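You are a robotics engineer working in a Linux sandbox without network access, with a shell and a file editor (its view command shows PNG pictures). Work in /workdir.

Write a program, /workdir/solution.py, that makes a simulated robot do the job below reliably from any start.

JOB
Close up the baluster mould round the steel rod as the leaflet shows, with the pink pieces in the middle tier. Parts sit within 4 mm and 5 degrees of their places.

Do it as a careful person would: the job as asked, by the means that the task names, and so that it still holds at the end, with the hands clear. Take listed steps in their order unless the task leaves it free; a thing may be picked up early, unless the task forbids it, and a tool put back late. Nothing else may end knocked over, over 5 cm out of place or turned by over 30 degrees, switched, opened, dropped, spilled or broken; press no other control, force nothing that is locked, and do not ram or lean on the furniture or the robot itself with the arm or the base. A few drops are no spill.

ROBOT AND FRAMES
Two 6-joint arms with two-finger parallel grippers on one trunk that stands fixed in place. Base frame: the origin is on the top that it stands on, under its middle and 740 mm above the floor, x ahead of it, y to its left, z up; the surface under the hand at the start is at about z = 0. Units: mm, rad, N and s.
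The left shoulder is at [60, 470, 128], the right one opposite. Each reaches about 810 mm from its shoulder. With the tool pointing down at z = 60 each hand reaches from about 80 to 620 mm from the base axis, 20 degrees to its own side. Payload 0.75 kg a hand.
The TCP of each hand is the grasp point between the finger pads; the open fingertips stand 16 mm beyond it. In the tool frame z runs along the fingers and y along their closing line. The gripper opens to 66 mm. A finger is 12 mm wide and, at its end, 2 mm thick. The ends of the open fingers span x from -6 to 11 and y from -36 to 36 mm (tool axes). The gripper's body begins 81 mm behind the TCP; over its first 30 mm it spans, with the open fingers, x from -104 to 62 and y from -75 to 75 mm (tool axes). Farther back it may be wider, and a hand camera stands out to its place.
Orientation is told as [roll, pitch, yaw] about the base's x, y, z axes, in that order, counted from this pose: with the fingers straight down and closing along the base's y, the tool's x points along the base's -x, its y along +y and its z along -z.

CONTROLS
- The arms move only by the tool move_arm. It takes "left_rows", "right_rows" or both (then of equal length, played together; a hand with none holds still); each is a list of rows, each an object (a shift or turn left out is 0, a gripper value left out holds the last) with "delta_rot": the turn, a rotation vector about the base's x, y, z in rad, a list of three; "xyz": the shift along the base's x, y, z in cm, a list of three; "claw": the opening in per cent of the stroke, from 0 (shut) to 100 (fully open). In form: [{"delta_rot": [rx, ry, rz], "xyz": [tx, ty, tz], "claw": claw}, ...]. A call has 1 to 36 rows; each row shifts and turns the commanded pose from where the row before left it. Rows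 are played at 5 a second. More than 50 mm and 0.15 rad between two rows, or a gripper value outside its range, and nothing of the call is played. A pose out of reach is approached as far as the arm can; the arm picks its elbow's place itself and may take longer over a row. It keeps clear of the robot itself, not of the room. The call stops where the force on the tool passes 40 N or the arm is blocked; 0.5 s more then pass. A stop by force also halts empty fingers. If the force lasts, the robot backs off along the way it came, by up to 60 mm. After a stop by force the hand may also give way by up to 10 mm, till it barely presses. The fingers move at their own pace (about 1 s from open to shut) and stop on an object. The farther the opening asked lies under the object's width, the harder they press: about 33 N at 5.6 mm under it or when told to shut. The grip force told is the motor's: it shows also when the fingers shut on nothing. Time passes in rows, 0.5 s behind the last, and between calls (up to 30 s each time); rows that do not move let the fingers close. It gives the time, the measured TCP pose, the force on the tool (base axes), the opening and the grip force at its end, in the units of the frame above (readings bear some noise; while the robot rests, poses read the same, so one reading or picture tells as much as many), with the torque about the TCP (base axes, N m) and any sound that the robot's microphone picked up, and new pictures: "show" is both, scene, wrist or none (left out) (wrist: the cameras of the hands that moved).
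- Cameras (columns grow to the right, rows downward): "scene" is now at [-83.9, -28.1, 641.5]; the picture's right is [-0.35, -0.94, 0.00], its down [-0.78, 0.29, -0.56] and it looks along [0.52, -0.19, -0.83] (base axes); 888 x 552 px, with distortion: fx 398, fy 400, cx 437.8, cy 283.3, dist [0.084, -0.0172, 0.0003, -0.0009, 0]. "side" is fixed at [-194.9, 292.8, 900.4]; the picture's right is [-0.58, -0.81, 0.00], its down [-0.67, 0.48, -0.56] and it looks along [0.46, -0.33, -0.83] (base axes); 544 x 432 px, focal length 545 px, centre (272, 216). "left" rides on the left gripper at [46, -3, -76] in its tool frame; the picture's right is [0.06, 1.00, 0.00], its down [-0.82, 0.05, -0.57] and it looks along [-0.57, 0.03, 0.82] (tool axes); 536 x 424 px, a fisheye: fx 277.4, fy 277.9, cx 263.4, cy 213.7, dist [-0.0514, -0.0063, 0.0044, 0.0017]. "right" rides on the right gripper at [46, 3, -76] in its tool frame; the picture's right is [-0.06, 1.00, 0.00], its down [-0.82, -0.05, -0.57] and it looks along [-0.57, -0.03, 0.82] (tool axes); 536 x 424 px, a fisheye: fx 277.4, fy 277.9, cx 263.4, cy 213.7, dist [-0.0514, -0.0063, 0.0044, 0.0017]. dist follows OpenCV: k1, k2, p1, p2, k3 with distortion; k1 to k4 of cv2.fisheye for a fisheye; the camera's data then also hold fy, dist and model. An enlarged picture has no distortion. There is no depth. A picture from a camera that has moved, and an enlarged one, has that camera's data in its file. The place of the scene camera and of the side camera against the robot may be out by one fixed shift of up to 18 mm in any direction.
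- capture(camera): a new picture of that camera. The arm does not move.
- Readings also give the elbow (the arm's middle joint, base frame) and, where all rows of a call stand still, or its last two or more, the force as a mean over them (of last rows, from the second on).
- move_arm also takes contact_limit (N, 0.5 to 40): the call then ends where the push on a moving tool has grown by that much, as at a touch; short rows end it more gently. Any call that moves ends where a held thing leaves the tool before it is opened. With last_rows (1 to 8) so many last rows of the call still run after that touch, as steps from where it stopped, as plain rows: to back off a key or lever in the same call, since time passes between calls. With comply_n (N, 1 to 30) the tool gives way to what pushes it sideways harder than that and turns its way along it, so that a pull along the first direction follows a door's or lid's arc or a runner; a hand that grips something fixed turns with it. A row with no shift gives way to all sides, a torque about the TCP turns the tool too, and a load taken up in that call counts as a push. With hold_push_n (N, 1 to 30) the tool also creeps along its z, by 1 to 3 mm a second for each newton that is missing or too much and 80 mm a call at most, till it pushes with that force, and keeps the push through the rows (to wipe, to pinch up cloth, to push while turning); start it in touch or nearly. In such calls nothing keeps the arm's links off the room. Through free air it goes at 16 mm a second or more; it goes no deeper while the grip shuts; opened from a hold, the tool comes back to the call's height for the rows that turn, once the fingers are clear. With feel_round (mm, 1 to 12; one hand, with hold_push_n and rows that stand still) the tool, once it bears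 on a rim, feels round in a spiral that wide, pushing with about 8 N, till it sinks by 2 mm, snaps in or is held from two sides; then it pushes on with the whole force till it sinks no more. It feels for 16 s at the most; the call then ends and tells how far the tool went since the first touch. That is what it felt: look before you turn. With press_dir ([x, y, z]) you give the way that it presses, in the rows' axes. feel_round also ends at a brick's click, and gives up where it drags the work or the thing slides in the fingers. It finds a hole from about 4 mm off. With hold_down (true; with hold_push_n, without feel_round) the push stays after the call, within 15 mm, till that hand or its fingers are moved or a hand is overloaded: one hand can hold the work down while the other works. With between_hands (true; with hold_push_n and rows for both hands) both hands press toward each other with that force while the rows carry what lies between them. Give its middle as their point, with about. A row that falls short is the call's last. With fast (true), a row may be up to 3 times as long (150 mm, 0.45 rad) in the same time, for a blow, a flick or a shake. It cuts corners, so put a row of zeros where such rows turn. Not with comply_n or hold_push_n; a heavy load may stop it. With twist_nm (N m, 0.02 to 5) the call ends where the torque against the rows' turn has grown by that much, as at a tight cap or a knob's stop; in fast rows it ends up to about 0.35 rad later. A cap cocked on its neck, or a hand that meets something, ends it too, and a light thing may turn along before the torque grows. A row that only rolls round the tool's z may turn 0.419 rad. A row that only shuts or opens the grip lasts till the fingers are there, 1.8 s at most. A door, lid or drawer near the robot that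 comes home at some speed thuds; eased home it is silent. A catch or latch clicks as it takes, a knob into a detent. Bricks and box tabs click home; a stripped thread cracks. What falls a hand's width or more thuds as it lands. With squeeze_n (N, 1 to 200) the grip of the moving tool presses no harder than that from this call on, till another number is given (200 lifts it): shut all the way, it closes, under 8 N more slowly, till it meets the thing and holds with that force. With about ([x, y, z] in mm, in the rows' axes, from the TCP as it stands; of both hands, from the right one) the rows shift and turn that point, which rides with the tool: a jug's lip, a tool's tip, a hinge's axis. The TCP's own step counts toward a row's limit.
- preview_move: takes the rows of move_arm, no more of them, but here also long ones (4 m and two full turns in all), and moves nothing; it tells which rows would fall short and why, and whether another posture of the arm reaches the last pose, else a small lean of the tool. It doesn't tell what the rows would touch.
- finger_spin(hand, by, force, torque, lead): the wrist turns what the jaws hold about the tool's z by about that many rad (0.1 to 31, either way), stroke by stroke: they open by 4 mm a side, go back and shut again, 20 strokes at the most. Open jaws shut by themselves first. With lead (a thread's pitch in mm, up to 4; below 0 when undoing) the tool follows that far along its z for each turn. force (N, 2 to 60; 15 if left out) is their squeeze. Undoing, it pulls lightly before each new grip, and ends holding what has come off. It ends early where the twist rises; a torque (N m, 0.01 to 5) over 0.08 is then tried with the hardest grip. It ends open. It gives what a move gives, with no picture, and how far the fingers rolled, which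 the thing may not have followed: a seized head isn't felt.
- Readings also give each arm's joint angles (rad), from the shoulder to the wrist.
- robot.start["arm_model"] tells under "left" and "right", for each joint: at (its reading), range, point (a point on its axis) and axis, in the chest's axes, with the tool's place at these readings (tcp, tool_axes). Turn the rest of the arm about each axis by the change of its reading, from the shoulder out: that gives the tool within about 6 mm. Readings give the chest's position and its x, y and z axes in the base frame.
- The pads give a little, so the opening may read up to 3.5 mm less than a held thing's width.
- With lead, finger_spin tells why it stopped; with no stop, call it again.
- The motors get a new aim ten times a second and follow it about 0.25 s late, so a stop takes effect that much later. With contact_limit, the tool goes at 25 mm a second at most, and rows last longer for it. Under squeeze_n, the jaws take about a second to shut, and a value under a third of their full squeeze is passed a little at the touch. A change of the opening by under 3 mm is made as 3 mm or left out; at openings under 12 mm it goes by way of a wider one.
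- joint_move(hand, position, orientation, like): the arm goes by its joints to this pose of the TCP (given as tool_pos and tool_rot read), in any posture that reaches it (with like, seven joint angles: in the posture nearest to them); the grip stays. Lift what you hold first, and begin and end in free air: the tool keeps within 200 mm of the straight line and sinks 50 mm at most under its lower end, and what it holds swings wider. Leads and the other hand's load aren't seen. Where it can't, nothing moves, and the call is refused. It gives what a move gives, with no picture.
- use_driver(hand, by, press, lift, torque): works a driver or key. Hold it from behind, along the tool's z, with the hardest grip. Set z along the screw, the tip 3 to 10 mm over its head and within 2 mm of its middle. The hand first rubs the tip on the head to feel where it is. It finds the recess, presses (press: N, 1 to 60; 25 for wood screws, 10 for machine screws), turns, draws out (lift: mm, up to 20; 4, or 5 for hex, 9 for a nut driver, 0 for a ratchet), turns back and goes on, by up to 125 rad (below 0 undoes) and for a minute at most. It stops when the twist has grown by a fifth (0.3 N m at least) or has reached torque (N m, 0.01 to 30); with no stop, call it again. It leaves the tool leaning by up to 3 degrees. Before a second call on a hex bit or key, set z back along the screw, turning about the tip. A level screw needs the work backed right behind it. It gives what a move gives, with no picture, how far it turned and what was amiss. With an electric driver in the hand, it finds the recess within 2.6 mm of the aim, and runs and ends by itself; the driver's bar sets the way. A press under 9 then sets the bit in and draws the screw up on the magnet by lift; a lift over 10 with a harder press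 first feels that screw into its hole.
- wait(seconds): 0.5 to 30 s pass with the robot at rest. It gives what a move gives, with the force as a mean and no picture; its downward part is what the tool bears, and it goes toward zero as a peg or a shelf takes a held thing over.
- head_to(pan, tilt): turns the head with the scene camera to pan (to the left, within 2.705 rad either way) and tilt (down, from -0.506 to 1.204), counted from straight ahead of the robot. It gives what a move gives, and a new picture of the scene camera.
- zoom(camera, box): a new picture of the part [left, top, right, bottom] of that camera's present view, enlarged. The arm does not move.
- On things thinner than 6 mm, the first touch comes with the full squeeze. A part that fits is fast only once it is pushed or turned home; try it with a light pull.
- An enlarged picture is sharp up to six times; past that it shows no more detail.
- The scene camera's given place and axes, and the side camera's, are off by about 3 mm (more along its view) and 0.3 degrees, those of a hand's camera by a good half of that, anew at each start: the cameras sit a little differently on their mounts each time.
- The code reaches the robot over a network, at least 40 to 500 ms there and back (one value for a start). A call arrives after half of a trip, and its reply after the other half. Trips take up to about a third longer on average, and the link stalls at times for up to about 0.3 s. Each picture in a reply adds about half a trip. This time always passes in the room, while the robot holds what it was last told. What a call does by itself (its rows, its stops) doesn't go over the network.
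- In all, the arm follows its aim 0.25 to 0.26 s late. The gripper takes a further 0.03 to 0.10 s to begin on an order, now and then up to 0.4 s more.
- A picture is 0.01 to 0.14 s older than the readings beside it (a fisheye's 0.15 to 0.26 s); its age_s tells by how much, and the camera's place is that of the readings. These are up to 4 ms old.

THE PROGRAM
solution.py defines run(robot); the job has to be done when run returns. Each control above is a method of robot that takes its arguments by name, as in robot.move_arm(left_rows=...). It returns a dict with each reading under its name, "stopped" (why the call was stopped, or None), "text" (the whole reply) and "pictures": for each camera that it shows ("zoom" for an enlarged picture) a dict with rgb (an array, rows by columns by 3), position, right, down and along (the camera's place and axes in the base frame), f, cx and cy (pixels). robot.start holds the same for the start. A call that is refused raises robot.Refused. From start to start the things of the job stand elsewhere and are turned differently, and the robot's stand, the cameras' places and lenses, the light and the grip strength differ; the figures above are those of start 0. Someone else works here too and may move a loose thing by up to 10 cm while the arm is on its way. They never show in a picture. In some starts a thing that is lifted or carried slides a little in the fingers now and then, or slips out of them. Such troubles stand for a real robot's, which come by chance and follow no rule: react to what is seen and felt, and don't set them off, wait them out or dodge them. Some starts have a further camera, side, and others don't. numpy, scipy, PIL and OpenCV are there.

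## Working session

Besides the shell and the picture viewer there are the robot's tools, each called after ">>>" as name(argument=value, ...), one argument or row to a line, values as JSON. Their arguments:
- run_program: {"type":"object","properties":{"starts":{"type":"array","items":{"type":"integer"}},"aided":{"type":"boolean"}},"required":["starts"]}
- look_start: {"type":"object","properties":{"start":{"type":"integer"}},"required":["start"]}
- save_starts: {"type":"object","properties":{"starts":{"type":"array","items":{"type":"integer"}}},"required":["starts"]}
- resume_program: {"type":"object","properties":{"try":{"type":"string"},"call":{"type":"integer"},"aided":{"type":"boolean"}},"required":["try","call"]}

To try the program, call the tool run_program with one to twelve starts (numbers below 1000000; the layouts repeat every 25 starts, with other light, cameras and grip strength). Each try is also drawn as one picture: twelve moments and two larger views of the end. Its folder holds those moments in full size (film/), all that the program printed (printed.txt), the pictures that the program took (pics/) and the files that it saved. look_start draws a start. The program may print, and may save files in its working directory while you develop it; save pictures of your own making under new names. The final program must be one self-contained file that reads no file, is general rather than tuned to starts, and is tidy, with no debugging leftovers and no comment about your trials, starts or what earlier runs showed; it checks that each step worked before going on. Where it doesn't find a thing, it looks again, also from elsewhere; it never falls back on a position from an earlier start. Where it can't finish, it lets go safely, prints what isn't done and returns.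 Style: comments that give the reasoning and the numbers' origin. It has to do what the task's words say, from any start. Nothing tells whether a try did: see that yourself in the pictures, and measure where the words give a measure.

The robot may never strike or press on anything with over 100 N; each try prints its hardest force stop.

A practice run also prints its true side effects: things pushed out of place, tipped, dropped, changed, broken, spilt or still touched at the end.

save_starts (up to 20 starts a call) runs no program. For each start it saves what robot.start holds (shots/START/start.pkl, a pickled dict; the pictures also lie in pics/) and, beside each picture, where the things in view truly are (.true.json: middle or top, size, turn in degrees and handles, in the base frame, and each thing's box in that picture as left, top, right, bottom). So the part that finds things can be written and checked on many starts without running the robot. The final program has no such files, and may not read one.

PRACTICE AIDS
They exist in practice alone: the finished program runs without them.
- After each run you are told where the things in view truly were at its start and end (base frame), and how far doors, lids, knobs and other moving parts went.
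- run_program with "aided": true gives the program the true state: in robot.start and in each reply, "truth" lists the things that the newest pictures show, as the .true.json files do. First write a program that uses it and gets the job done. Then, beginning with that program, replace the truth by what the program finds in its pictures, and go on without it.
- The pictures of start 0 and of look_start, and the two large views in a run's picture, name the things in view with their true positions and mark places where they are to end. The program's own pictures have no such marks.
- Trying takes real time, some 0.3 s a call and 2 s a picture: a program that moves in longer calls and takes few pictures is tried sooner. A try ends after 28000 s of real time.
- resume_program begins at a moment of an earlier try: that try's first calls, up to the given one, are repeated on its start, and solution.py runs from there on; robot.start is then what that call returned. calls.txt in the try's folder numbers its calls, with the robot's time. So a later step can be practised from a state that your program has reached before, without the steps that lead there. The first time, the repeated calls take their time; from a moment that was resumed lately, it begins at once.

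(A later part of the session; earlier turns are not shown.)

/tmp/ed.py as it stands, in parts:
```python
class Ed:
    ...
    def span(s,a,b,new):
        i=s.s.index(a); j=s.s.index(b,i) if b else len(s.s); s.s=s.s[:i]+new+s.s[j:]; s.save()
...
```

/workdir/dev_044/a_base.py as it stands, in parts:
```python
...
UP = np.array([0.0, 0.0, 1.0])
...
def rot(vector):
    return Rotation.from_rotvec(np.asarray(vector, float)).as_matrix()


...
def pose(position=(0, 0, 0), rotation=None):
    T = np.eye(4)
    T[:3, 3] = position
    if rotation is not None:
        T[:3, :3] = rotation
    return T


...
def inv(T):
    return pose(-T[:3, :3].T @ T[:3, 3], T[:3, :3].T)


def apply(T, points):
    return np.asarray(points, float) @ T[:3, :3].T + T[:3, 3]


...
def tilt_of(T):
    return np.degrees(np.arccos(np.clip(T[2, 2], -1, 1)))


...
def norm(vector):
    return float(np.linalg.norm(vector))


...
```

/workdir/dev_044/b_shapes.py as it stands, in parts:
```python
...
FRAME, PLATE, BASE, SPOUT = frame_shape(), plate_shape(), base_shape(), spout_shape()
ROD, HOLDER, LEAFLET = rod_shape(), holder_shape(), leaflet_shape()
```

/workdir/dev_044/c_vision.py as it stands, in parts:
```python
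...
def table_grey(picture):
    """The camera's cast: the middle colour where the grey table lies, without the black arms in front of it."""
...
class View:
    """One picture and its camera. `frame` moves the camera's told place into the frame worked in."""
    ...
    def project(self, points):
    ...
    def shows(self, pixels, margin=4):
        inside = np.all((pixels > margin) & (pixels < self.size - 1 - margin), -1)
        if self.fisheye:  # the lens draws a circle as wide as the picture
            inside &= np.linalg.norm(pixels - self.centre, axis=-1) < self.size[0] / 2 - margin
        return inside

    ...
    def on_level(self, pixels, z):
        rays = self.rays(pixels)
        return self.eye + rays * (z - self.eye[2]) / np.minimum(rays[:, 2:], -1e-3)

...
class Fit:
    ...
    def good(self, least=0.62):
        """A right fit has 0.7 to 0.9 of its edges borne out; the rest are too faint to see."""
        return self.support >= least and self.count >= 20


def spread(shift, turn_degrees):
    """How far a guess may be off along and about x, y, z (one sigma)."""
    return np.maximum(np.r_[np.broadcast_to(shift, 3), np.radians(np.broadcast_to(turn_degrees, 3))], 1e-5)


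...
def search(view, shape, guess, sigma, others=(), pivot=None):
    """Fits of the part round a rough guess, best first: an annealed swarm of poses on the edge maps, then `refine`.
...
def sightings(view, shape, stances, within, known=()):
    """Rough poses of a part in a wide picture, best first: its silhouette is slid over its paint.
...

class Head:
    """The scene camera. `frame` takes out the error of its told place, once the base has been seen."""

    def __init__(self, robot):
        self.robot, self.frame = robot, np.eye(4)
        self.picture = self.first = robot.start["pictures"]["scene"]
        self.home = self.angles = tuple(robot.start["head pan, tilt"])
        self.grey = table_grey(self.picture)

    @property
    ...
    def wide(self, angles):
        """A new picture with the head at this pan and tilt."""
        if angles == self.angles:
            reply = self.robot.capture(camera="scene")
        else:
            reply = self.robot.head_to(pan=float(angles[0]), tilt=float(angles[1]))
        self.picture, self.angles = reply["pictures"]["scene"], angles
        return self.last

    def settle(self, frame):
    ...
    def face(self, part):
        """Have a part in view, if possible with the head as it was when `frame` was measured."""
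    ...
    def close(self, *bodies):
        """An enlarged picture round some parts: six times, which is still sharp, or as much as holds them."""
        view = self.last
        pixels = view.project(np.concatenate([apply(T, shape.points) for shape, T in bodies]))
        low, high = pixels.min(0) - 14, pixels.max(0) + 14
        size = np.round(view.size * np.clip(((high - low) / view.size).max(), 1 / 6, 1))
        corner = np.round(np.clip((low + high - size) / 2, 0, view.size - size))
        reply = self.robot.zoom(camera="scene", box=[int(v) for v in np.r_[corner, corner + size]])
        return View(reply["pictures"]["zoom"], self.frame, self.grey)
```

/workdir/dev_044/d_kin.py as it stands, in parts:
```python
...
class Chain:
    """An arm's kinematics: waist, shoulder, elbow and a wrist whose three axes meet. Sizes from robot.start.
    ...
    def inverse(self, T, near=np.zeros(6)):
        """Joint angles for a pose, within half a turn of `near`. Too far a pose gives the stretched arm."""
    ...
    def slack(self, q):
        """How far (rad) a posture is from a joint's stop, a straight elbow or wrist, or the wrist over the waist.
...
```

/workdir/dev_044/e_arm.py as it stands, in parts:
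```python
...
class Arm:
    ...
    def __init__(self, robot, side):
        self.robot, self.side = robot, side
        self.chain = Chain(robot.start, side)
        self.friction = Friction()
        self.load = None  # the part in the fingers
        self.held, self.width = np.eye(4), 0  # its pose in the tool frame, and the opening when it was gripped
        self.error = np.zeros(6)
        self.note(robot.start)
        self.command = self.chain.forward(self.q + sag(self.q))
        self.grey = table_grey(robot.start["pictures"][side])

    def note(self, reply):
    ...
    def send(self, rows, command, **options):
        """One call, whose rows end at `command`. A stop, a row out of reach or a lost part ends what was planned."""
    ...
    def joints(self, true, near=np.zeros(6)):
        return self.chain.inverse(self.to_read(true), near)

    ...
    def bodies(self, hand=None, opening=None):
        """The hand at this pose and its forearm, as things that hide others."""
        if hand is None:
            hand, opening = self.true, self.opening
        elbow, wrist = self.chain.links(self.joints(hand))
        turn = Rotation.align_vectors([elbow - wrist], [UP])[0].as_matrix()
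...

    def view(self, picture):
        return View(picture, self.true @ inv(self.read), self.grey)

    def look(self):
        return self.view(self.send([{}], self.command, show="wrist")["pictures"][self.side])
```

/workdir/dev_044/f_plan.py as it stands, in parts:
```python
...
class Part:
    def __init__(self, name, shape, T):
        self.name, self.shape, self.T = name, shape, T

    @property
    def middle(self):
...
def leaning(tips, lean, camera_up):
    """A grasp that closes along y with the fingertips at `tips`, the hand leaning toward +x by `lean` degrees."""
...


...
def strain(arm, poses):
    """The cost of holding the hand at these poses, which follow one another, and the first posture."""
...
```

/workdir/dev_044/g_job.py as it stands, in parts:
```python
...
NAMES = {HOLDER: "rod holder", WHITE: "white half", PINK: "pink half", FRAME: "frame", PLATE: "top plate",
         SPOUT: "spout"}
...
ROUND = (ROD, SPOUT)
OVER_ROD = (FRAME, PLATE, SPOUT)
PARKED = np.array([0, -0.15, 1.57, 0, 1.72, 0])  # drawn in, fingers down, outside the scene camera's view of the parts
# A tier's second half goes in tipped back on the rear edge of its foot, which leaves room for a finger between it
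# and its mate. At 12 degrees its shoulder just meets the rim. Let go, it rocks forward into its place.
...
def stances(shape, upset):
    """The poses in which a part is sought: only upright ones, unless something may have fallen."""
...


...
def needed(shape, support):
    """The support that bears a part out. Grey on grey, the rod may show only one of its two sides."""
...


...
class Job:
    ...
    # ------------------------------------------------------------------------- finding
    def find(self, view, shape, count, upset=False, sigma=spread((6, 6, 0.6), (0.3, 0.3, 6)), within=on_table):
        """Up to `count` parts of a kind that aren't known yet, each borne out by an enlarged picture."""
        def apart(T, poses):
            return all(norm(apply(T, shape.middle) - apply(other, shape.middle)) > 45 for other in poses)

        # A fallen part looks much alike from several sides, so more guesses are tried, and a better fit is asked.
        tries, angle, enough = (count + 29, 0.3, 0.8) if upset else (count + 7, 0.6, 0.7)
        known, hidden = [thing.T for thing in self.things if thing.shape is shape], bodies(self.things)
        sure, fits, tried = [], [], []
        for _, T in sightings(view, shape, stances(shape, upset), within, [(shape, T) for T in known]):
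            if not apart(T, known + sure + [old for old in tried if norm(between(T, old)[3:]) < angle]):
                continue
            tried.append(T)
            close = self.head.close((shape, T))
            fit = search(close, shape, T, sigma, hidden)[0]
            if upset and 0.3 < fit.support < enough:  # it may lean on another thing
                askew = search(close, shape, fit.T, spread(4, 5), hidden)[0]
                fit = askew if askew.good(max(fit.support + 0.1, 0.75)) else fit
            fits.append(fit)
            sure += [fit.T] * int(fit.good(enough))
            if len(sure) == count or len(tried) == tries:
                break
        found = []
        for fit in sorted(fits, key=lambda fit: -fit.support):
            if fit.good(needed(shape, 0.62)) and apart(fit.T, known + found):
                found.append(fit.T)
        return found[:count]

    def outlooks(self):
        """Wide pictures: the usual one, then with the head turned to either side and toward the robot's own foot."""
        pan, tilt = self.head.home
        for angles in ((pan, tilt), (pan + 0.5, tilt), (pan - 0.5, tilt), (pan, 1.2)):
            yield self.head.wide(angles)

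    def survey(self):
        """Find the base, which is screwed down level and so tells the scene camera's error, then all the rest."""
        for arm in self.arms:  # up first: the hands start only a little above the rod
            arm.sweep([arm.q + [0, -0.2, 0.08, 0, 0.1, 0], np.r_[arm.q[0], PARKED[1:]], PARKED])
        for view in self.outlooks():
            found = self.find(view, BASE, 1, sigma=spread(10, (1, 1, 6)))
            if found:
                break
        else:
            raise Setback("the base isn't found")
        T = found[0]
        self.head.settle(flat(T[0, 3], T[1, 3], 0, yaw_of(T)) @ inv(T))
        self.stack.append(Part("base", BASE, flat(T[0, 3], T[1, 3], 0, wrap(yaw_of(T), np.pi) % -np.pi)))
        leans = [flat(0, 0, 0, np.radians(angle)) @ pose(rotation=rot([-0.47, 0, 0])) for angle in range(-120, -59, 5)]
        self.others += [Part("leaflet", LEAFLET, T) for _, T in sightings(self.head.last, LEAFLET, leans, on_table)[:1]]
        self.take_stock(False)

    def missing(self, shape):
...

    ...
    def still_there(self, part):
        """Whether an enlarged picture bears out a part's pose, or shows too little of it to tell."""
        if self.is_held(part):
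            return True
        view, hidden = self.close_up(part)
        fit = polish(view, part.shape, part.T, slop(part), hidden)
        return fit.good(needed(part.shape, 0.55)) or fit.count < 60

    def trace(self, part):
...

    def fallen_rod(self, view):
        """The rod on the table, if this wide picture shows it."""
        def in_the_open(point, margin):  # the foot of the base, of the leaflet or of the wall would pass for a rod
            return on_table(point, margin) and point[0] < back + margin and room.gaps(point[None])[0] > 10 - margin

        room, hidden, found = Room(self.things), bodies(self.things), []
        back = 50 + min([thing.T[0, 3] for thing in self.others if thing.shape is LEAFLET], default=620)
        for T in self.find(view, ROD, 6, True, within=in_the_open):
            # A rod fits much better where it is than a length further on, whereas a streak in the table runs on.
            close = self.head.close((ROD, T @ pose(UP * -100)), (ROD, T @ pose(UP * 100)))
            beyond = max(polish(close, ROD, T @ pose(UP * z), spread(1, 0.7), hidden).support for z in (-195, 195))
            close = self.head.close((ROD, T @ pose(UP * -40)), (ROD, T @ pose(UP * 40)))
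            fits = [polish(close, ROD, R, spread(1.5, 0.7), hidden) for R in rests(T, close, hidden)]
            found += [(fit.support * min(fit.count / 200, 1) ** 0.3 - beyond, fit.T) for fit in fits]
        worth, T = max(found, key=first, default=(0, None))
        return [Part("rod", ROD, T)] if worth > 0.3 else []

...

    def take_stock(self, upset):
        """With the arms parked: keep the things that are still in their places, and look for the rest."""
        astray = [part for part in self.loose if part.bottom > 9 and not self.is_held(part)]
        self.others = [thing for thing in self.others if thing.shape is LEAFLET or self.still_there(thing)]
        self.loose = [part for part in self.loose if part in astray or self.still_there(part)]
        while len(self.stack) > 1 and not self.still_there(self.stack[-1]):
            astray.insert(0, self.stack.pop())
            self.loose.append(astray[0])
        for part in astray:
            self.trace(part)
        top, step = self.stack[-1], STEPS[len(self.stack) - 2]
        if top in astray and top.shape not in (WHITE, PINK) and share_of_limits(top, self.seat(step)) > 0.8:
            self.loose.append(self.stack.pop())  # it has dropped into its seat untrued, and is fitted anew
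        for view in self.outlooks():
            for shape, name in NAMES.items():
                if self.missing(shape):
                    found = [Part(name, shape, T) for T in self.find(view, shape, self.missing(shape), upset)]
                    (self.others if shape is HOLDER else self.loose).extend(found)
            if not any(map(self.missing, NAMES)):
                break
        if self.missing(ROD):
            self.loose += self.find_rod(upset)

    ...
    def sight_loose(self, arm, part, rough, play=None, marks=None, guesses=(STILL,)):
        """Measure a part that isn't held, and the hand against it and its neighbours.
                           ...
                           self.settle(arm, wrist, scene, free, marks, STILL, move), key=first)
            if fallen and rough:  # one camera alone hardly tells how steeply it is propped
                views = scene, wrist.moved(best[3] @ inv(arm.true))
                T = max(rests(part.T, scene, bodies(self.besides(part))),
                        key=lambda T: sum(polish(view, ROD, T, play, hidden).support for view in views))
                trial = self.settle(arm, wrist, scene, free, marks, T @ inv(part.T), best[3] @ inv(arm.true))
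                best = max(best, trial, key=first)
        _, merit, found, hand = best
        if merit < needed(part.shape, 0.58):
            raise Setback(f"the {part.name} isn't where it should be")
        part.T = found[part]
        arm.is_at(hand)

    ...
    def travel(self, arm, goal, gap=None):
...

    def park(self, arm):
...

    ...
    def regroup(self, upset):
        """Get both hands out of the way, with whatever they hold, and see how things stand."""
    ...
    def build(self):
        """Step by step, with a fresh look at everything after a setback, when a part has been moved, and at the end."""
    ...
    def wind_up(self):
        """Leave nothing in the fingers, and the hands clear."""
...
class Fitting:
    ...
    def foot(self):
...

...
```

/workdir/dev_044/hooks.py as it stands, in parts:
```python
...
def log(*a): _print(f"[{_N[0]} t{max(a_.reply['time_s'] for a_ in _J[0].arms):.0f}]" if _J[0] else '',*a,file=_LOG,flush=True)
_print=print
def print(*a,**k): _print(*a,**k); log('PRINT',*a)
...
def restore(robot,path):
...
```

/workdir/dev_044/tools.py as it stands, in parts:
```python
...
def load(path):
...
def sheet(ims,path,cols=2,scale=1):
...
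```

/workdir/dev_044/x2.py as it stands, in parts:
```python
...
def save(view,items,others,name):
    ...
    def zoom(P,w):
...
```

```bash
cd /workdir && python3 - <<'E'
exec(open('/workdir/dev/ed.txt').read())
e=Ed('c_vision.py')
e.rep('''class Head:
''','''def enlarged(robot, camera, view, bodies):
    """A new picture round some parts in a camera's view: six times, which is still sharp, or as much as holds them."""
    pixels = view.project(np.concatenate([apply(T, shape.points) for shape, T in bodies]))
    low, high = pixels.min(0) - 14, pixels.max(0) + 14
    size = np.round(view.size * np.clip(((high - low) / view.size).max(), 1 / 6, 1))
    corner = np.round(np.clip((low + high - size) / 2, 0, view.size - size))
    return robot.zoom(camera=camera, box=[int(v) for v in np.r_[corner, corner + size]])["pictures"]["zoom"]


class Head:
''')
e.span('''        """An enlarged picture round some parts: six''',None,'''        return View(enlarged(self.robot, "scene", self.last, bodies), self.frame, self.grey)


''')
e.rep('''        self.picture, self.angles = reply["pictures"]["scene"], angles
        return self.last
''','''        self.picture, self.angles = reply["pictures"]["scene"], angles
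''')
e.rep('''        """A new picture with the head at this pan and tilt."""''','''        """Take a new picture with the head at this pan and tilt."""''')
e=Ed('e_arm.py')
e.rep('''        self.grey = table_grey(robot.start["pictures"][side])
''','''        self.picture = robot.start["pictures"][side]
        self.grey = table_grey(self.picture)
''')
e.span('''    def view(self, picture):''',None,'''    def view(self, picture):
        return View(picture, self.true @ inv(self.read), self.grey)

    @property
    def last(self):
        return self.view(self.picture)

    def look(self):
        self.picture = self.send([{}], self.command, show="wrist")["pictures"][self.side]
        return self.last

    def close(self, *bodies):
        return self.view(enlarged(self.robot, self.side, self.last, bodies))


''')
e=Ed('f_plan.py')
e.rep('''        self.name, self.shape, self.T = name, shape, T
''','''        self.name, self.shape, self.T = name, shape, T
        self.missed = False  # a hand's camera has looked for it there in vain
''')
e=Ed('g_job.py')
e.rep('''OVER_ROD = (FRAME, PLATE, SPOUT)
''','''OVER_ROD = (FRAME, PLATE, SPOUT)
TELLING = 60  # edge points in view that tell whether a part is there: a quarter of the smallest part's
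''')
e.rep('''    def find(self, view, shape, count, upset=False, sigma=spread((6, 6, 0.6), (0.3, 0.3, 6)), within=on_table):
        """Up to `count` parts of a kind that aren't known yet, each borne out by an enlarged picture."""
''','''    def find(self, camera, shape, count, upset=False, sigma=spread((6, 6, 0.6), (0.3, 0.3, 6)), within=on_table):
        """Up to `count` new parts of a kind in the head's or an arm's last picture, each borne out once enlarged."""
''')
e.rep('''        sure, fits, tried = [], [], []
        for _, T in sightings(view, shape, stances(shape, upset), within, [(shape, T) for T in known]):
''','''        covering = bodies(thing for thing in self.things if thing.shape is shape or thing in self.stack)
        sure, fits, tried = [], [], []
        for _, T in sightings(camera.last, shape, stances(shape, upset), within, covering):
''')
e.rep('''            close = self.head.close((shape, T))
            fit = search(close, shape, T, sigma, hidden)[0]
''','''            close = camera.close((shape, T))
            fit = search(close, shape, T, sigma, hidden)[0]
''')
e.rep('''            fits.append(fit)
            sure += [fit.T] * int(fit.good(enough))
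''','''            if fit.count >= TELLING:
                fits.append(fit)
                sure += [fit.T] * int(fit.good(enough))
''')
e.rep('''        """Wide pictures: the usual one, then with the head turned to either side and toward the robot's own foot."""''',
'''        """The head with a new wide picture: as usual, then turned to either side and toward the robot's own foot."""''')
e.rep('''            yield self.head.wide(angles)
''','''            self.head.wide(angles)
            yield self.head
''')
e.rep('''        for view in self.outlooks():
            found = self.find(view, BASE''','''        for camera in self.outlooks():
            found = self.find(camera, BASE''')
e.rep('''        """Whether an enlarged picture bears out a part's pose, or shows too little of it to tell."""''',
'''        """Whether an enlarged picture bears out a part's pose. A hidden part is trusted till a hand misses it."""''')
e.rep('''or fit.count < 60
''','''or (fit.count < TELLING and not part.missed)
''')
e.rep('''    def fallen_rod(self, view):
        """The rod on the table, if this wide picture shows it."""''','''    def fallen_rod(self, camera):
        """The rod on the table, if this camera shows it."""''')
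e.rep('self.find(view, ROD, 6','self.find(camera, ROD, 6')
e.rep('close = self.head.close((ROD, T @ pose(UP * -100))','close = camera.close((ROD, T @ pose(UP * -100))')
e.rep('close = self.head.close((ROD, T @ pose(UP * -40))','close = camera.close((ROD, T @ pose(UP * -40))')
e.rep('''    def take_stock(self, upset):
''','''    def gather(self, camera, upset):
        """Add the missing things that this camera shows. Tells whether none is missing any more."""
        for shape, name in NAMES.items():
            if self.missing(shape):
                found = [Part(name, shape, T) for T in self.find(camera, shape, self.missing(shape), upset)]
                (self.others if shape is HOLDER else self.loose).extend(found)
        return not any(map(self.missing, NAMES))

    def peer_behind(self, arm, upset):
        """`gather` with a hand's camera, from above and beside the patch of table that the stack hides from the head.

        The fingers stay 30 mm above the rod, and lean so that the patch shows beyond their tips.
        """
        top = self.stack[-1]
        self.head.face(top)
        patch = self.head.last.on_level(self.head.last.project(top.middle), 0)[0]
        toward = arm.chain.shoulder - patch
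        hand = pose(patch, rot(UP * np.arctan2(toward[1], toward[0]))) @ leaning((175, 0, 230), 40, True)
        if not arm.load and strain(arm, [hand])[0] < np.inf:
            with suppress(Setback):
                self.travel(arm, arm.joints(hand))
                self.sight_loose(arm, top, True, spread(0, 0))  # the stack tells where the hand truly is
                self.gather(arm, upset)
            self.park(arm)

    def take_stock(self, upset):
''')
e.span('''        for view in self.outlooks():
            for shape, name in NAMES''','''        if self.missing(ROD):''','''        if not any(self.gather(camera, upset) for camera in self.outlooks()):
            for arm in self.arms:
                if any(map(self.missing, NAMES)):
                    self.peer_behind(arm, upset)
''')
e.rep('''        if merit < needed(part.shape, 0.58):
''','''        part.missed = merit < needed(part.shape, 0.58)
        if part.missed:
''')
E
awk 'length>120{print FILENAME": "FNR}' dev/[a-z]_*.py
python3 - <<'E'
exec(open('/workdir/dev/tools.py').read())
import pickle
st=pickle.load(open(glob.glob('/workdir/shots/10*/start.pkl')[0],'rb'))
eye=np.array([-84,-28,641.])
for side in('left','right'):
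    ch=Chain(st,side); print(ch.upper,ch.fore,ch.hand,ch.limits)
    for bx in (270,320):
      for by in (-50,0,50):
        out=[]
        for z in (22,80,105,155,182,200):
            top=np.array([bx,by,z]); patch=eye+(top-eye)*eye[2]/(eye[2]-z)
            toward=ch.shoulder-patch
            hand=pose(patch,rot(UP*np.arctan2(toward[1],toward[0])))@leaning((175,0,230),40,True)
            q=ch.inverse(hand); out.append(round(ch.slack(q),2))
        print(side,bx,by,out,patch,q)
E
```

```text
305.8810392085898 300.043969298366 199.71126658298468 [[-3.05  3.05]
 [-1.62  1.42]
 [-0.16  2.91]
 [-3.05  3.05]
 [-1.83  2.2 ]
 [-3.05  3.05]]
left 270 -50 [np.float64(-0.09), np.float64(-0.09), np.float64(-0.09), np.float64(-0.09), np.float64(-0.09), np.float64(-0.09)] [430.54 -59.98   0.  ] [-0.96  0.12  1.58  0.    0.75 -3.14]
left 270 0 [np.float64(-0.09), np.float64(-0.09), np.float64(-0.09), np.float64(-0.09), np.float64(-0.09), np.float64(-0.09)] [430.54  12.7    0.  ] [-0.89 -0.07  1.77 -0.    0.75 -3.14]
left 270 50 [np.float64(-0.09), np.float64(-0.09), np.float64(-0.09), np.float64(-0.09), np.float64(-0.09), np.float64(-0.09)] [430.54  85.37   0.  ] [-0.8  -0.26  1.92  0.    0.78 -3.14]
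left 320 -50 [np.float64(-0.09), np.float64(-0.09), np.float64(-0.09), np.float64(-0.09), np.float64(-0.09), np.float64(-0.09)] [503.22 -59.98   0.  ] [-0.87  0.26  1.41  0.    0.78 -3.14]
left 320 0 [np.float64(-0.09), np.float64(-0.09), np.float64(-0.09), np.float64(-0.09), np.float64(-0.09), np.float64(-0.09)] [503.22  12.7    0.  ] [-0.8   0.08  1.61  0.    0.75 -3.14]
left 320 50 [np.float64(-0.09), np.float64(-0.09), np.float64(-0.09), np.float64(-0.09), np.float64(-0.09), np.float64(-0.09)] [503.22  85.37   0.  ] [-0.72 -0.08  1.78  0.    0.75 -3.14]
305.8788357815277 299.9596858280239 199.71594828719807 [[-3.05  3.05]
 [-1.62  1.42]
 [-0.16  2.91]
 [-3.05  3.05]
 [-1.83  2.2 ]
 [-3.05  3.05]]
right 270 -50 [np.float64(-0.09), np.float64(-0.09), np.float64(-0.09), np.float64(-0.09), np.float64(-0.09), np.float64(-0.09)] [430.54 -59.98   0.  ] [ 0.84 -0.2   1.88  0.    0.76 -3.14]
right 270 0 [np.float64(-0.09), np.float64(-0.09), np.float64(-0.09), np.float64(-0.09), np.float64(-0.09), np.float64(-0.09)] [430.54  12.7    0.  ] [ 0.92 -0.01  1.71  0.    0.74 -3.14]
right 270 50 [np.float64(-0.09), np.float64(-0.09), np.float64(-0.09), np.float64(-0.09), np.float64(-0.09), np.float64(-0.09)] [430.54  85.37   0.  ] [ 0.98  0.18  1.5   0.    0.76 -3.14]
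right 320 -50 [np.float64(-0.09), np.float64(-0.09), np.float64(-0.09), np.float64(-0.09), np.float64(-0.09), np.float64(-0.09)] [503.22 -59.98   0.  ] [ 0.75 -0.02  1.72  0.    0.74 -3.14]
right 320 0 [np.float64(-0.09), np.float64(-0.09), np.float64(-0.09), np.float64(-0.09), np.float64(-0.09), np.float64(-0.09)] [503.22  12.7    0.  ] [ 0.83  0.14  1.55  0.    0.75 -3.14]
right 320 50 [np.float64(-0.09), np.float64(-0.09), np.float64(-0.09), np.float64(-0.09), np.float64(-0.09), np.float64(-0.09)] [503.22  85.37   0.  ] [ 0.9   0.32  1.32  0.    0.8  -3.14]
```

```bash
cd /workdir && python3 - <<'E'
exec(open('/workdir/dev/ed.txt').read())
e=Ed('g_job.py')
e.rep('leaning((175, 0, 230), 40, True)','leaning((150, 0, 230), 25, False)')
E
python3 - <<'E'
exec(open('/workdir/dev/tools.py').read())
import pickle
st=pickle.load(open(glob.glob('/workdir/shots/10*/start.pkl')[0],'rb'))
eye=np.array([-84,-28,641.])
for side in('left','right'):
    ch=Chain(st,side)
    for bx in (270,320):
      for by in (-50,0,50):
        out=[]
        for z in (22,80,105,155,182,200):
            top=np.array([bx,by,z]); patch=eye+(top-eye)*eye[2]/(eye[2]-z)
            toward=ch.shoulder-patch
            hand=pose(patch,rot(UP*np.arctan2(toward[1],toward[0])))@leaning((150,0,230),25,False)
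            q=ch.inverse(hand); out.append(float(round(ch.slack(q),2)))
        print(side,bx,by,out,patch,q)
E
cat > dev/t9.py <<'E'


# test of the hand outlook: the head is made blind to everything once a stack stands, and one kind is forgotten
_gather=Job.gather
def gather(self,camera,upset):
    if camera is not self.head:
        Image.fromarray(camera.last.rgb).save(f'peer{_N[0]:04d}.png')
    r=_gather(self,camera,upset); log('GATHER',getattr(camera,'side','head'),r); return r
Job.gather=gather
E
./build.sh dev/hooks.py dev/t9.py
```

```text
left 270 -50 [0.96, 0.97, 0.97, 0.99, 0.99, 0.93] [430.54 -59.98   0.  ] [-0.96  0.35  1.18  0.    1.17 -0.  ]
left 270 0 [0.96, 0.96, 0.96, 0.96, 0.96, 0.97] [430.54  12.7    0.  ] [-0.89  0.16  1.43  0.    1.12  0.  ]
left 270 50 [0.76, 0.82, 0.85, 0.95, 0.96, 0.96] [430.54  85.37   0.  ] [-0.8  -0.02  1.62  0.    1.11 -0.  ]
left 320 -50 [0.97, 0.98, 1.0, 0.89, 0.79, 0.7] [503.22 -59.98   0.  ] [-0.87  0.52  0.95  0.    1.24  0.  ]
left 320 0 [0.96, 0.96, 0.96, 0.98, 0.99, 0.98] [503.22  12.7    0.  ] [-0.8   0.32  1.23  0.    1.16  0.  ]
left 320 50 [0.89, 0.96, 0.96, 0.96, 0.96, 0.97] [503.22  85.37   0.  ] [-0.72  0.15  1.44  0.    1.12 -0.  ]
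right 270 -50 [0.77, 0.85, 0.9, 0.96, 0.96, 0.96] [430.54 -59.98   0.  ] [ 0.84  0.04  1.56  0.    1.11 -0.  ]
right 270 0 [0.96, 0.96, 0.96, 0.96, 0.97, 0.98] [430.54  12.7    0.  ] [0.92 0.22 1.35 0.   1.13 0.  ]
right 270 50 [0.96, 0.97, 0.98, 1.0, 0.9, 0.83] [430.54  85.37   0.  ] [ 0.98  0.43  1.08  0.    1.2  -0.  ]
right 320 -50 [0.9, 0.96, 0.96, 0.96, 0.97, 0.98] [503.22 -59.98   0.  ] [ 0.75  0.21  1.37  0.    1.13 -0.  ]
right 320 0 [0.96, 0.96, 0.97, 0.99, 0.97, 0.89] [503.22  12.7    0.  ] [ 0.83  0.38  1.14  0.    1.18 -0.  ]
right 320 50 [0.97, 0.99, 0.99, 0.82, 0.69, 0.57] [503.22  85.37   0.  ] [ 0.9   0.6   0.82  0.    1.29 -0.  ]
2207 solution.py
```

>>> run_program(
  starts=[229],
)

```text
start 229: the program ran to its end; ended at 1179 s after 607 calls; force stops 0; side effects: none; picture: runs/046_start229/film.png
truly, at the start (base frame, mm): steel rod middle [482.0, 307.0, 101.0], turned -88.0 degrees; white mould piece middle [157.0, 144.0, 25.0], turned -93.0 degrees; white mould piece middle [413.0, 364.0, 25.0], turned 89.0 degrees; blue frame middle [275.0, -183.0, 8.0], turned -15.0 degrees; pink mould piece middle [234.0, 323.0, 25.0], turned -101.0 degrees; pink mould piece middle [467.0, 159.0, 25.0], turned 101.0 degrees; blue frame middle [249.0, -396.0, 8.0], turned -161.0 degrees; white mould piece middle [289.0, 187.0, 25.0], turned -78.0 degrees; white mould piece middle [322.0, 360.0, 25.0], turned 79.0 degrees; green top plate middle [466.0, -203.0, 10.0], turned -93.0 degrees; pouring spout middle [473.0, -2.0, 19.0], turned -168.0 degrees; rod holder middle [482.0, 307.0, 18.0], turned -88.0 degrees
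truly, at the end (base frame, mm): steel rod middle [320.0, 0.0, 105.0], turned -103.0 degrees; white mould piece middle [343.0, 0.0, 155.0], turned -90.0 degrees; white mould piece middle [299.0, -1.0, 55.0], turned 90.0 degrees; blue frame middle [321.0, -1.0, 80.0], turned -90.0 degrees; pink mould piece middle [343.0, -1.0, 105.0], turned -90.0 degrees; pink mould piece middle [299.0, -1.0, 105.0], turned 90.0 degrees; blue frame middle [321.0, -1.0, 130.0], turned 91.0 degrees; white mould piece middle [343.0, -1.0, 55.0], turned -90.0 degrees; white mould piece middle [299.0, 0.0, 155.0], turned 90.0 degrees; green top plate middle [321.0, 0.0, 182.0], turned -90.0 degrees; pouring spout middle [320.0, 1.0, 201.0], turned -169.0 degrees; rod holder middle [481.0, 307.0, 18.0], turned -88.0 degrees
setback: it doesn't go into its seat
setback: it left the fingers
the mould is closed
left 0 calls 607 real 1492 cpu 212
```

```bash
cd /workdir && grep -n "STOCK\|GATHER\|PRINT\|PICK\|there?" runs/046_start229/log.txt | cut -c1-260 | tail -40; ls runs/046_start229 | grep -v "^o0\|^cp"
```

```text
15:[18 t7] GATHER head True
16:[18 t7] STOCK leaflet [554.5  45.7  -0. ] -95 | rod holder [478.1 295.2   0.2] 2 | white half [339.6 345.3  -0.2] 79 | white half [131.1 134.8  -0.5] -93 | white half [263.6 172.   -0.2] -78 | white half [431.  352.   -0.3] 89 | pink half [484.2 151.8  -0.3
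18:[31 t7] PICK rod left lean40d cost1.4 [478.1 295.2   6.2] r[ 0.  -0.1 62.1] entry (0, 0, 58)
50:[92 t138] PICK white half left lean28u cost1.0 [263.6 172.   -0.2] r[ -0.   -0.1 -78.1] entry (np.float64(-0.0), 48, 38)
110:[171 t358] PRINT setback: it doesn't go into its seat
112:[184 t364] GATHER head True
113:[184 t364] STOCK leaflet [554.5  45.7  -0. ] -95 | rod holder [478.1 295.2   0.2] 2 | white half [339.6 345.3  -0.2] 79 | white half [131.1 134.8  -0.5] -93 | white half [288.9 479.2 208.1] 179 TILT [-0.5 -0.   0.9] | white half [431.  352.   -0.3] 89 | pi
126:[204 t402]   there? pink half True 0.62/69
128:[211 t402] PICK white half left lean28u cost1.0 [431.  352.   -0.3] r[-0.   0.1 89. ] entry (np.float64(0.0), 48, 38)
136:[223 t434] PRINT setback: it left the fingers
145:[242 t443] GATHER head True
146:[242 t443] STOCK leaflet [554.5  45.7  -0. ] -95 | rod holder [478.1 295.2   0.2] 2 | white half [339.6 345.3  -0.2] 79 | white half [131.1 134.8  -0.5] -93 | pink half [484.2 151.8  -0.3] 101 | pink half [209.3 316.6  -0.6] -102 | frame [ 242.7 -406.5    
148:[244 t443] PICK white half left lean28u cost1.0 [440.7 375.   -0.1] r[-0.1  0.1 99.5] entry (np.float64(0.0), 48, 38)
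173:[285 t544] PICK frame right lean24u cost1.0 [ 269.5 -193.3    0.5] r[  0.1   0.  -14.8] entry (0, 0, 160)
203:[332 t629] PICK pink half left lean28u cost1.1 [209.3 316.6  -0.6] r[   0.    -0.1 -101.6] entry (np.float64(-0.0), 48, 38)
229:[372 t706]   there? pink half True 0.67/106
231:[377 t706] PICK pink half left lean28u cost0.9 [484.2 151.8  -0.3] r[ -0.    0.1 101.3] entry (np.float64(0.0), 48, 38)
255:[415 t789] PICK frame right lean24u cost1.1 [ 242.7 -406.5    0.5] r[-0.1  0.  18.7] entry (0, 0, 110)
282:[454 t865] PICK white half left lean20u cost1.4 [131.1 134.8  -0.5] r[  0.1  -0.1 -92.7] entry (np.float64(-0.0), 48, 38)
307:[493 t935] PICK white half left lean28u cost1.0 [339.6 345.3  -0.2] r[-0.   0.2 78.9] entry (np.float64(0.0), 48, 38)
331:[529 t1019] PICK top plate right lean24u cost0.6 [ 461.1 -214.2    0.4] r[  0.1  -0.  -93. ] entry (0, 0, 60)
358:[565 t1093]   there? spout True 0.00/0
360:[567 t1093] PICK spout right lean30u cost2.4 [468.6 -12.9  -0.1] r[  0.   -0.1 -89.7] entry (0, 0, 50.5)
387:[607 t1178] GATHER head True
388:[607 t1178] STOCK leaflet [554.5  45.7  -0. ] -95 | rod holder [478.1 295.2   0.2] 2 | base [315.3 -10.7   0. ] -90
389:[607 t1178] PRINT the mould is closed
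390:[607 t1178] PRINT left 0 calls 607 real 1492 cpu 212
calls.txt
film
film.png
log.txt
pics
printed.txt
rec.pkl
solution.py
```

```bash
cd /workdir && cat dev/t2.py; ls runs/046_start229 | grep cp | tr '\n' ' '; sed -n 76,112p runs/046_start229/log.txt | cut -c1-230
```

```text
# ---- practice: open the fingers in mid-carry, to exercise the recovery
_D={'todo':None,'now':None}
@wrapm(Fitting,'carry_out')
def _(old,self):
    if _D['todo'] is None: _D['todo']=dict(DROPS[which(self.job.head.robot)])
    _D['now']=_D['todo'].pop(STEPS.index(self.step),None); old(self)
@wrapm(Arm,'send')
def _(old,self,rows,command,**o):
    f=_D['now']
    if f is not None and self.load and len(rows)>3:
        if f>1: _D['now']=f-1
        else:
            _D['now']=None; k=int(f*max(len(rows)-5,0)); rows=[dict(r) for r in rows]+[{}]*min(5,36-len(rows)); rows[k]['claw']=min(100,claw(self.opening+14)); rows[min(k+4,len(rows)-1)]['claw']=0
            print('DROP',self.load.name,'at',np.round(self.read[:3,3]+10*np.sum([r.get('xyz',[0,0,0]) for r in rows[:k+1]],0)))
    return old(self,rows,command,**o)
DROPS={1:{0:.35,9:.4,10:.4},6:{0:.15,7:.6,10:.7},3:{8:.5,9:.7,10:.2},5:{3:.6,5:.4,9:.2}}
FAILS={3:{0:2},5:{4:2,10:-1}}
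@wrapm(Fitting,'hover')
def _(old,self):
    f=FAILS.get(which(self.job.head.robot),{}); k=STEPS.index(self.step)
    if f.get(k,0)>0: f[k]-=1; raise Setback('practice failure')
    if f.get(k,0)<0:
        def no(plan): raise Setback('practice')
        self.job.put_away=no; self.job.travel(self.arm,self.arm.joints(shifted(self.arm.true,np.array([-40,-160,0])))); raise self.job.head.robot.Refused('practice refusal')
    old(self)
cp0029.gz cp0046.gz cp0090.gz cp0106.gz cp0184.gz cp0209.gz cp0242.gz cp0257.gz cp0282.gz cp0298.gz cp0329.gz cp0349.gz cp0375.gz cp0390.gz cp0412.gz cp0428.gz cp0451.gz cp0469.gz cp0491.gz cp0508.gz cp0526.gz cp0544.gz cp0565.gz cp0583.gz [128 t234]   see x1 0.2s m0.82 86/187 91/257 72/201 dh [ 0.7 -0.3  0.1  0.1 -0.   0. ] in[-0.1  0.5 -0.5 -0.3  1.1 -0.5] OFF[ 1.6  0.1 13.6][-0.2  0.1 -0.1]
[129 t239]   wrig 2.6 aim [0. 0. 5.] got [-1.6  0.3  7.2] [-0.1  0.2  0.1] F [-6.  6. -4.]
[130 t244]   wrig 2.6 aim [ 0.8 -0.1  2.7] got [ 2.3 -3.3  9.4] [-0.7 -0.4  0.2] F [ 3. -4. -0.]
[131 t250]   wrig 2.6 aim [-0.3  1.5  4.9] got [ 0.2 -0.2  8.4] [-0.6 -0.2  0.2] F [ 2. -3. -4.]
[133 t250]   see x1 0.2s m0.83 86/189 91/257 76/198 dh [-0.3  0.1  0.5 -0.1 -0.2  0. ] in[-0.   0.6 -0.1 -0.2  0.8 -0.5] OFF[-0.2  0.8  8.2][-0.2 -0.3  0.1]
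[134 t256]   wrig 2.9 aim [0.  0.  3.7] got [ 1.3 -3.  10.6] [-0.9 -0.3  0.2] F [ 0. -2. -0.]
[135 t261]   wrig 2.9 aim [-0.7  1.5  5. ] got [-0.7  0.5  5.8] [-0.4 -0.1  0.1] F [-1.  1. -4.]
[136 t266]   wrig 2.9 aim [-0.3  1.3  1.3] got [0.5 0.2 6. ] [-0.5 -0.1  0.1] F [-2.  2. -2.]
[138 t267]   see x1 0.2s m0.80 85/188 91/256 69/198 dh [ 0.1  0.3 -0.3 -0.1  0.  -0. ] in[-0.2  0.5 -0.4 -0.2  0.7 -0.4] OFF[0.3 0.  6.1][-0.6 -0.2 -0.1]
[139 t269]   move 1 [1.  0.3]
[141 t270]   see x1 0.2s m0.83 86/187 92/257 77/201 dh [ 0.2  0.  -0.5  0.1  0.3  0.1] in[-0.4  0.3 -0.6 -0.5  0.9 -0.4] OFF[ 1.9 -0.2 13.8][-0.3 -0.1  0.2]
[142 t276]   wrig 3.2 aim [0. 0. 5.] got [ 0.4 -0.5  9.4] [-0.5 -0.2  0.2] F [-2.  3. -2.]
[143 t281]   wrig 3.2 aim [-0.2  0.3  4.9] got [ 2.5 -2.3 11.8] [-0.7 -0.5  0.3] F [ 1. -0. -1.]
[144 t286]   wrig 3.2 aim [-1.5  1.4  5. ] got [-1.4  1.   6.3] [-0.4  0.1  0. ] F [-3.  2. -5.]
[145 t291]   wrig 3.2 aim [-0.7  0.9  1.8] got [ 2.6 -1.1  9.7] [-0.9 -0.6 -0. ] F [ 1. -0. -2.]
[147 t292]   see x1 0.2s m0.82 88/187 90/259 73/202 dh [-0.  -0.1  0.5 -0.1 -0.  -0. ] in[-0.3  0.4  0.  -0.4  0.5 -0.4] OFF[ 2.5 -0.8  9.2][-0.7 -0.6 -0.1]
[148 t298]   wrig 3.5 aim [ 0.  -0.   4.7] got [ 2.4 -2.2 10.7] [-0.8 -0.5 -0.1] F [-2.  2. -3.]
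[149 t303]   wrig 3.5 aim [-1.2  1.1  5. ] got [-1.   0.8  5.6] [-0.3 -0.   0. ] F [ 0. -3. -3.]
[150 t308]   wrig 3.5 aim [-0.7  0.7  1.1] got [0.6 0.8 5.9] [-0.4 -0.4 -0.1] F [-5.  6. -4.]
[152 t308]   see x1 0.2s m0.82 86/188 91/259 72/197 dh [-0.2 -0.2  0.1  0.  -0.1 -0. ] in[-0.2  0.3 -0.2 -0.3  0.6 -0.4] OFF[0.6 0.6 6.5][-0.4 -0.4 -0.1]
[153 t311]   move 1 [0.3 0.3]
[155 t312]   see x1 0.2s m0.82 87/187 91/258 72/200 dh [ 0.5  0.  -0.4  0.1  0.3  0. ] in[-0.1  0.4 -0.3 -0.6  0.7 -0.4] OFF[ 2.4  0.2 13.2][-0.2  0.2  0. ]
[156 t317]   wrig 3.8 aim [0. 0. 5.] got [-0.1  1.1  6.7] [-0.  -0.1 -0.1] F [-2.  4. -4.]
[157 t322]   wrig 3.8 aim [ 0.1 -0.5  2.2] got [ 2.6 -2.8  9.6] [-0.7 -0.6 -0.2] F [-2.  2. -3.]
[158 t327]   wrig 3.8 aim [-1.2  0.9  5. ] got [-1.1  1.8  6.6] [-0.1 -0.1  0.2] F [-1.  1. -6.]
[159 t332]   wrig 3.8 aim [-0.7 -0.   2.1] got [ 2.1 -2.1  9.2] [-0.6 -0.6  0.2] F [-3.  3. -4.]
[161 t333]   see x1 0.2s m0.82 87/190 89/259 76/201 dh [-0.3  0.1  0.2 -0.1 -0.3 -0. ] in[-0.4  0.8 -0.5 -0.3  0.6 -0.4] OFF[ 1.4 -2.2  9.6][-0.6 -0.6  0.1]
[162 t339]   wrig 4.1 aim [0. 0. 5.] got [ 0.6 -0.8  9. ] [-0.4 -0.3 -0.1] F [-1.  1. -3.]
[163 t344]   wrig 4.1 aim [-0.3  0.4  4.5] got [-1.1  0.9  5.9] [-0.1 -0.   0. ] F [-2.  1. -4.]
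[164 t349]   wrig 4.1 aim [ 0.2 -0.   1.4] got [ 1.4 -1.8  9.1] [-0.6 -0.5 -0.2] F [-5.  5. -4.]
[166 t350]   see x1 0.2s m0.82 87/187 90/259 73/199 dh [-0.2 -0.3  0.2  0.   0.   0. ] in[ 0.   0.4 -0.  -0.4  0.7 -0.3] OFF[ 1.7 -1.8  9. ][-0.7 -0.6 -0.3]
[168 t354]   move 2 [0.9 0.3]
[170 t354]   see x1 0.2s m0.83 87/188 91/255 77/200 dh [ 0.2  0.4 -0.4 -0.1 -0.   0. ] in[ 0.2  0.4 -0.4 -0.4  0.6 -0.3] OFF[ 2.9  0.9 12.7][ 0.2 -0.2  0.2]
[171 t358]   move 1 [6.1 0.4]
[171 t358] PRINT setback: it doesn't go into its seat
[172 t364]   travel left miss [1.9 0.4 3.6] q [0.0, -0.15, 1.55, -0.0, 1.73, -0.01]
[184 t364] GATHER head True
```

```bash
cd /workdir && cat > dev/t9.py <<'E'


# test of the hand outlook from a checkpoint: everything loose is forgotten and sought with each hand's camera
_gather=Job.gather
def gather(self,camera,upset):
    if camera is not self.head:
        Image.fromarray(camera.last.rgb).save(f'peer{_N[0]:04d}.png')
    r=_gather(self,camera,upset); log('GATHER',getattr(camera,'side','head'),r); return r
Job.gather=gather
def _run(robot):
    job,_=restore(robot,CP); job.mishaps=(Setback,robot.Refused)
    job.regroup(False); old=list(job.loose)
    for arm in job.arms:
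        for upset in (False,True):
            job.loose=[]; t0=_time.process_time(); n0=_N[0]
            job.peer_behind(arm,upset)
            out=[]
            for p in job.loose:
                o=min((o for o in old if o.shape is p.shape),key=lambda o:norm(o.middle-p.middle))
                out.append(f"{p.name} {p.middle-o.middle} tilt{tilt_of(p.T):.1f}")
            _print(arm.side,upset,_N[0]-n0,round(_time.process_time()-t0),'|'.join(out))
    if FINISH: job.build(); job.wind_up()
E
echo "CP='/workdir/runs/046_start229/cp0565.gz'; FINISH=True" > /tmp/cfg.py; ./build.sh dev/hooks.py dev/t9.py /tmp/cfg.py
```

```text
2221 solution.py
```

>>> resume_program(
  try="046_start229",
  call=565,
)

```text
start 229: the program ran to its end; ended at 1239 s after 70 calls; force stops 0; side effects: none; picture: runs/047_start229/film.png
truly, at the start (base frame, mm): steel rod middle [482.0, 307.0, 101.0], turned -88.0 degrees; white mould piece middle [157.0, 144.0, 25.0], turned -93.0 degrees; white mould piece middle [413.0, 364.0, 25.0], turned 89.0 degrees; blue frame middle [275.0, -183.0, 8.0], turned -15.0 degrees; pink mould piece middle [234.0, 323.0, 25.0], turned -101.0 degrees; pink mould piece middle [467.0, 159.0, 25.0], turned 101.0 degrees; blue frame middle [249.0, -396.0, 8.0], turned -161.0 degrees; white mould piece middle [289.0, 187.0, 25.0], turned -78.0 degrees; white mould piece middle [322.0, 360.0, 25.0], turned 79.0 degrees; green top plate middle [466.0, -203.0, 10.0], turned -93.0 degrees; pouring spout middle [473.0, -2.0, 19.0], turned -168.0 degrees; rod holder middle [482.0, 307.0, 18.0], turned -88.0 degrees
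truly, at the end (base frame, mm): steel rod middle [320.0, 0.0, 105.0], turned -103.0 degrees; white mould piece middle [342.0, -1.0, 155.0], turned -90.0 degrees; white mould piece middle [299.0, -1.0, 55.0], turned 90.0 degrees; blue frame middle [321.0, -1.0, 80.0], turned -90.0 degrees; pink mould piece middle [343.0, -1.0, 105.0], turned -90.0 degrees; pink mould piece middle [299.0, -1.0, 105.0], turned 90.0 degrees; blue frame middle [321.0, -1.0, 130.0], turned 91.0 degrees; white mould piece middle [343.0, -1.0, 55.0], turned -90.0 degrees; white mould piece middle [299.0, -1.0, 155.0], turned 90.0 degrees; green top plate middle [320.0, -1.0, 182.0], turned -90.0 degrees; pouring spout middle [320.0, -1.0, 201.0], turned -168.0 degrees; rod holder middle [481.0, 307.0, 18.0], turned -88.0 degrees
left False 5 3 spout [-0.7 -0.  -0.2] tilt0.1
left True 10 4 spout [-0.7 -0.3 -0.9] tilt0.2
right False 5 3 spout [ 1.7 -1.2  0.3] tilt0.4
right True 7 3 spout [ 1.3 -0.7  0.5] tilt0.4
left 0 calls 635 real 160 cpu 25
```

```bash
cd /workdir && ls runs/047_start229 | grep peer; grep -n "see x\|cand" runs/047_start229/log.txt | head -24 | cut -c1-200; python3 - <<'E'
exec(open('/workdir/dev/tools.py').read())
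fs=sorted(glob.glob('/workdir/runs/047_start229/peer*.png'))
sheet([np.array(Image.open(f)) for f in (fs[0],fs[2])],'/workdir/v/a.png')
E
echo "CP='/workdir/runs/046_start229/cp0451.gz'; FINISH=False" > /tmp/cfg.py; ./build.sh dev/hooks.py dev/t9.py /tmp/cfg.py
```

```text
peer0573.png
peer0578.png
peer0588.png
peer0593.png
6:[573 t1108]   see x11 2.1s m0.84 87/196 86/349 75/22 92/21 dh [-1.1  2.8 -1.2  0.6 -0.7  0.6] 
7:[574 t1108]    cand orange [469.7 -14.9   0. ] r[0. 0. 0.] -> 0.96/226 [467.9 -12.9  -0.3] r[0.  0.1 1.6]
11:[578 t1122]   see x11 2.2s m0.82 84/201 86/349 71/21 91/22 dh [ 0.2  0.  -0.1  0.   0.1 -0. ] 
12:[579 t1122]    cand orange [493.6 -11.8  21.8] r[   0.   84. -170.] -> 0.17/233 [492.7  -9.9  21.5] r[   0.2   84.1 -169.5]
13:[580 t1122]    cand orange [494.6 -19.8  21.8] r[  0.  84. 170.] -> 0.19/228 [492.9 -17.3  21.7] r[  0.2  83.8 172.2]
14:[581 t1122]    cand orange [477.9 -38.8  21.8] r[ -0.  84. 110.] -> 0.35/225 [495.8 -50.   22.2] r[ -0.2  83.7 127.4]
15:[581 t1122]    cand orange [495.8 -50.   22.2] r[ -0.2  83.7 127.4] -> 0.51/226 [492.5 -41.   30. ] r[-17.3  81.9 113.8]
16:[582 t1122]    cand orange [462.9   6.7  21.8] r[ -0.  84. -70.] -> 0.29/175 [455.5   5.9  21.3] r[  0.1  83.9 -57. ]
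17:[583 t1122]    cand orange [469.4 -39.6  21.8] r[ 0. 84. 90.] -> 0.18/228 [469.1 -38.6  21.5] r[-0.2 83.9 89.4]
18:[584 t1122]    cand orange [468.6 -14.1   0. ] r[0. 0. 0.] -> 0.96/226 [467.9 -13.1  -0.9] r[0.1 0.1 0.4]
22:[588 t1140]   see x11 2.0s m0.84 89/177 85/349 96/22 72/23 dh [-0.  -2.4 -3.4 -0.1 -0.8  0.5] 
23:[589 t1140]    cand orange [470.9 -13.8   0. ] r[0. 0. 0.] -> 0.95/225 [470.5 -14.2   0.3] r[-0.2 -0.3  2.8]
27:[593 t1154]   see x11 2.2s m0.84 87/195 85/349 97/22 78/23 dh [ 0.2  0.1 -0.1  0.1 -0.   0.1] 
28:[594 t1154]    cand orange [493.8 -15.1  21.8] r[  0.  84. 170.] -> 0.18/233 [492.1 -14.5  22.3] r[  0.1  84.  172.5]
29:[595 t1154]    cand orange [475.1  12.9  21.8] r[   0.   84. -100.] -> 0.19/233 [475.4  12.6  21.6] r[  -0.    83.9 -100.8]
30:[596 t1154]    cand orange [470.9 -12.3   0. ] r[0. 0. 0.] -> 0.95/226 [470.1 -13.6   0.5] r[-0.1 -0.3  0.1]
37:[603 t1175]   see x11 1.7s m0.92 99/190 0/0 97/45 90/101 dh [ 4.2 -1.4  4.3  0.1  0.3 -0.8] off[  6.7 -41.6  70.    0.1   0.2  -0.6] moved[-0.5  0.4 -0. ]
39:[606 t1180]   see x1 0.1s m0.92 98/190 0/0 95/36 92/88 dh [-0.4  0.4 -0.2 -0.2 -0.1 -0.2] off[ -1.3 -15.5  27.7   0.    0.1  -0.2] moved[-0.3  0.4  0. ]
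41:[609 t1184]   see x1 0.1s m0.92 96/190 0/0 99/23 91/67 dh [ 0.2  0.1  0.2 -0.1 -0.3  0. ] off[-0.2  0.7  0.  -0.2 -0.2 -0. ] moved[-0.4  0.4  0. ]
44:[614 t1191]   see x1 0.1s m0.85 86/177 97/31 dh [-0.9 -0.1 -0.3 -0.1  0.2  0.1] in[-1.3 -2.2 -0.9 -1.  -3.   0.2]
47:[617 t1200]   see x4 1.6s m0.83 86/181 88/112 79/192 87/148 0/0 0/0 83/4 dh [-4.1  3.8 -1.6 -0.1  1.1  1.1] in[-1.6 -1.8 -1.1 -1.4 -3.9  0.2] OFF[-5.4  4.  47.3][0.7 1.  0.8] n[ 0.  -0.1]
50:[621 t1206]   see x1 0.2s m0.86 89/181 96/107 85/153 85/269 0/0 0/0 64/5 dh [ 0.  -0.  -0.3  0.  -0.  -0.2] in[-1.4 -2.  -1.  -1.5 -3.9  0. ] OFF[ 0.4 -0.6 16.5][-0.1 -0.2  0.2] n[-0.   0.1]
54:[626 t1223]   see x1 0.3s m0.85 88/179 97/94 86/149 81/244 0/0 0/0 64/1 dh [ 0.4 -0.1  0.   0.3  0.1  0.1] in[-1.4 -2.2 -1.4 -1.6 -3.8  0.1] OFF[ 0.4 -0.1  0.5][ 0.3 -0.1  0.1] n[-0.3 -0.1]
57:[631 t1230]   see x1 0.2s m0.89 96/190 96/198 80/179 0/0 0/0 dh [-0.6  0.1  0.3  0.1 -0.1  0.4] REST[ 0.3 -0.3  0.1][-0.1 -0.1 -0. ]
2221 solution.py
```

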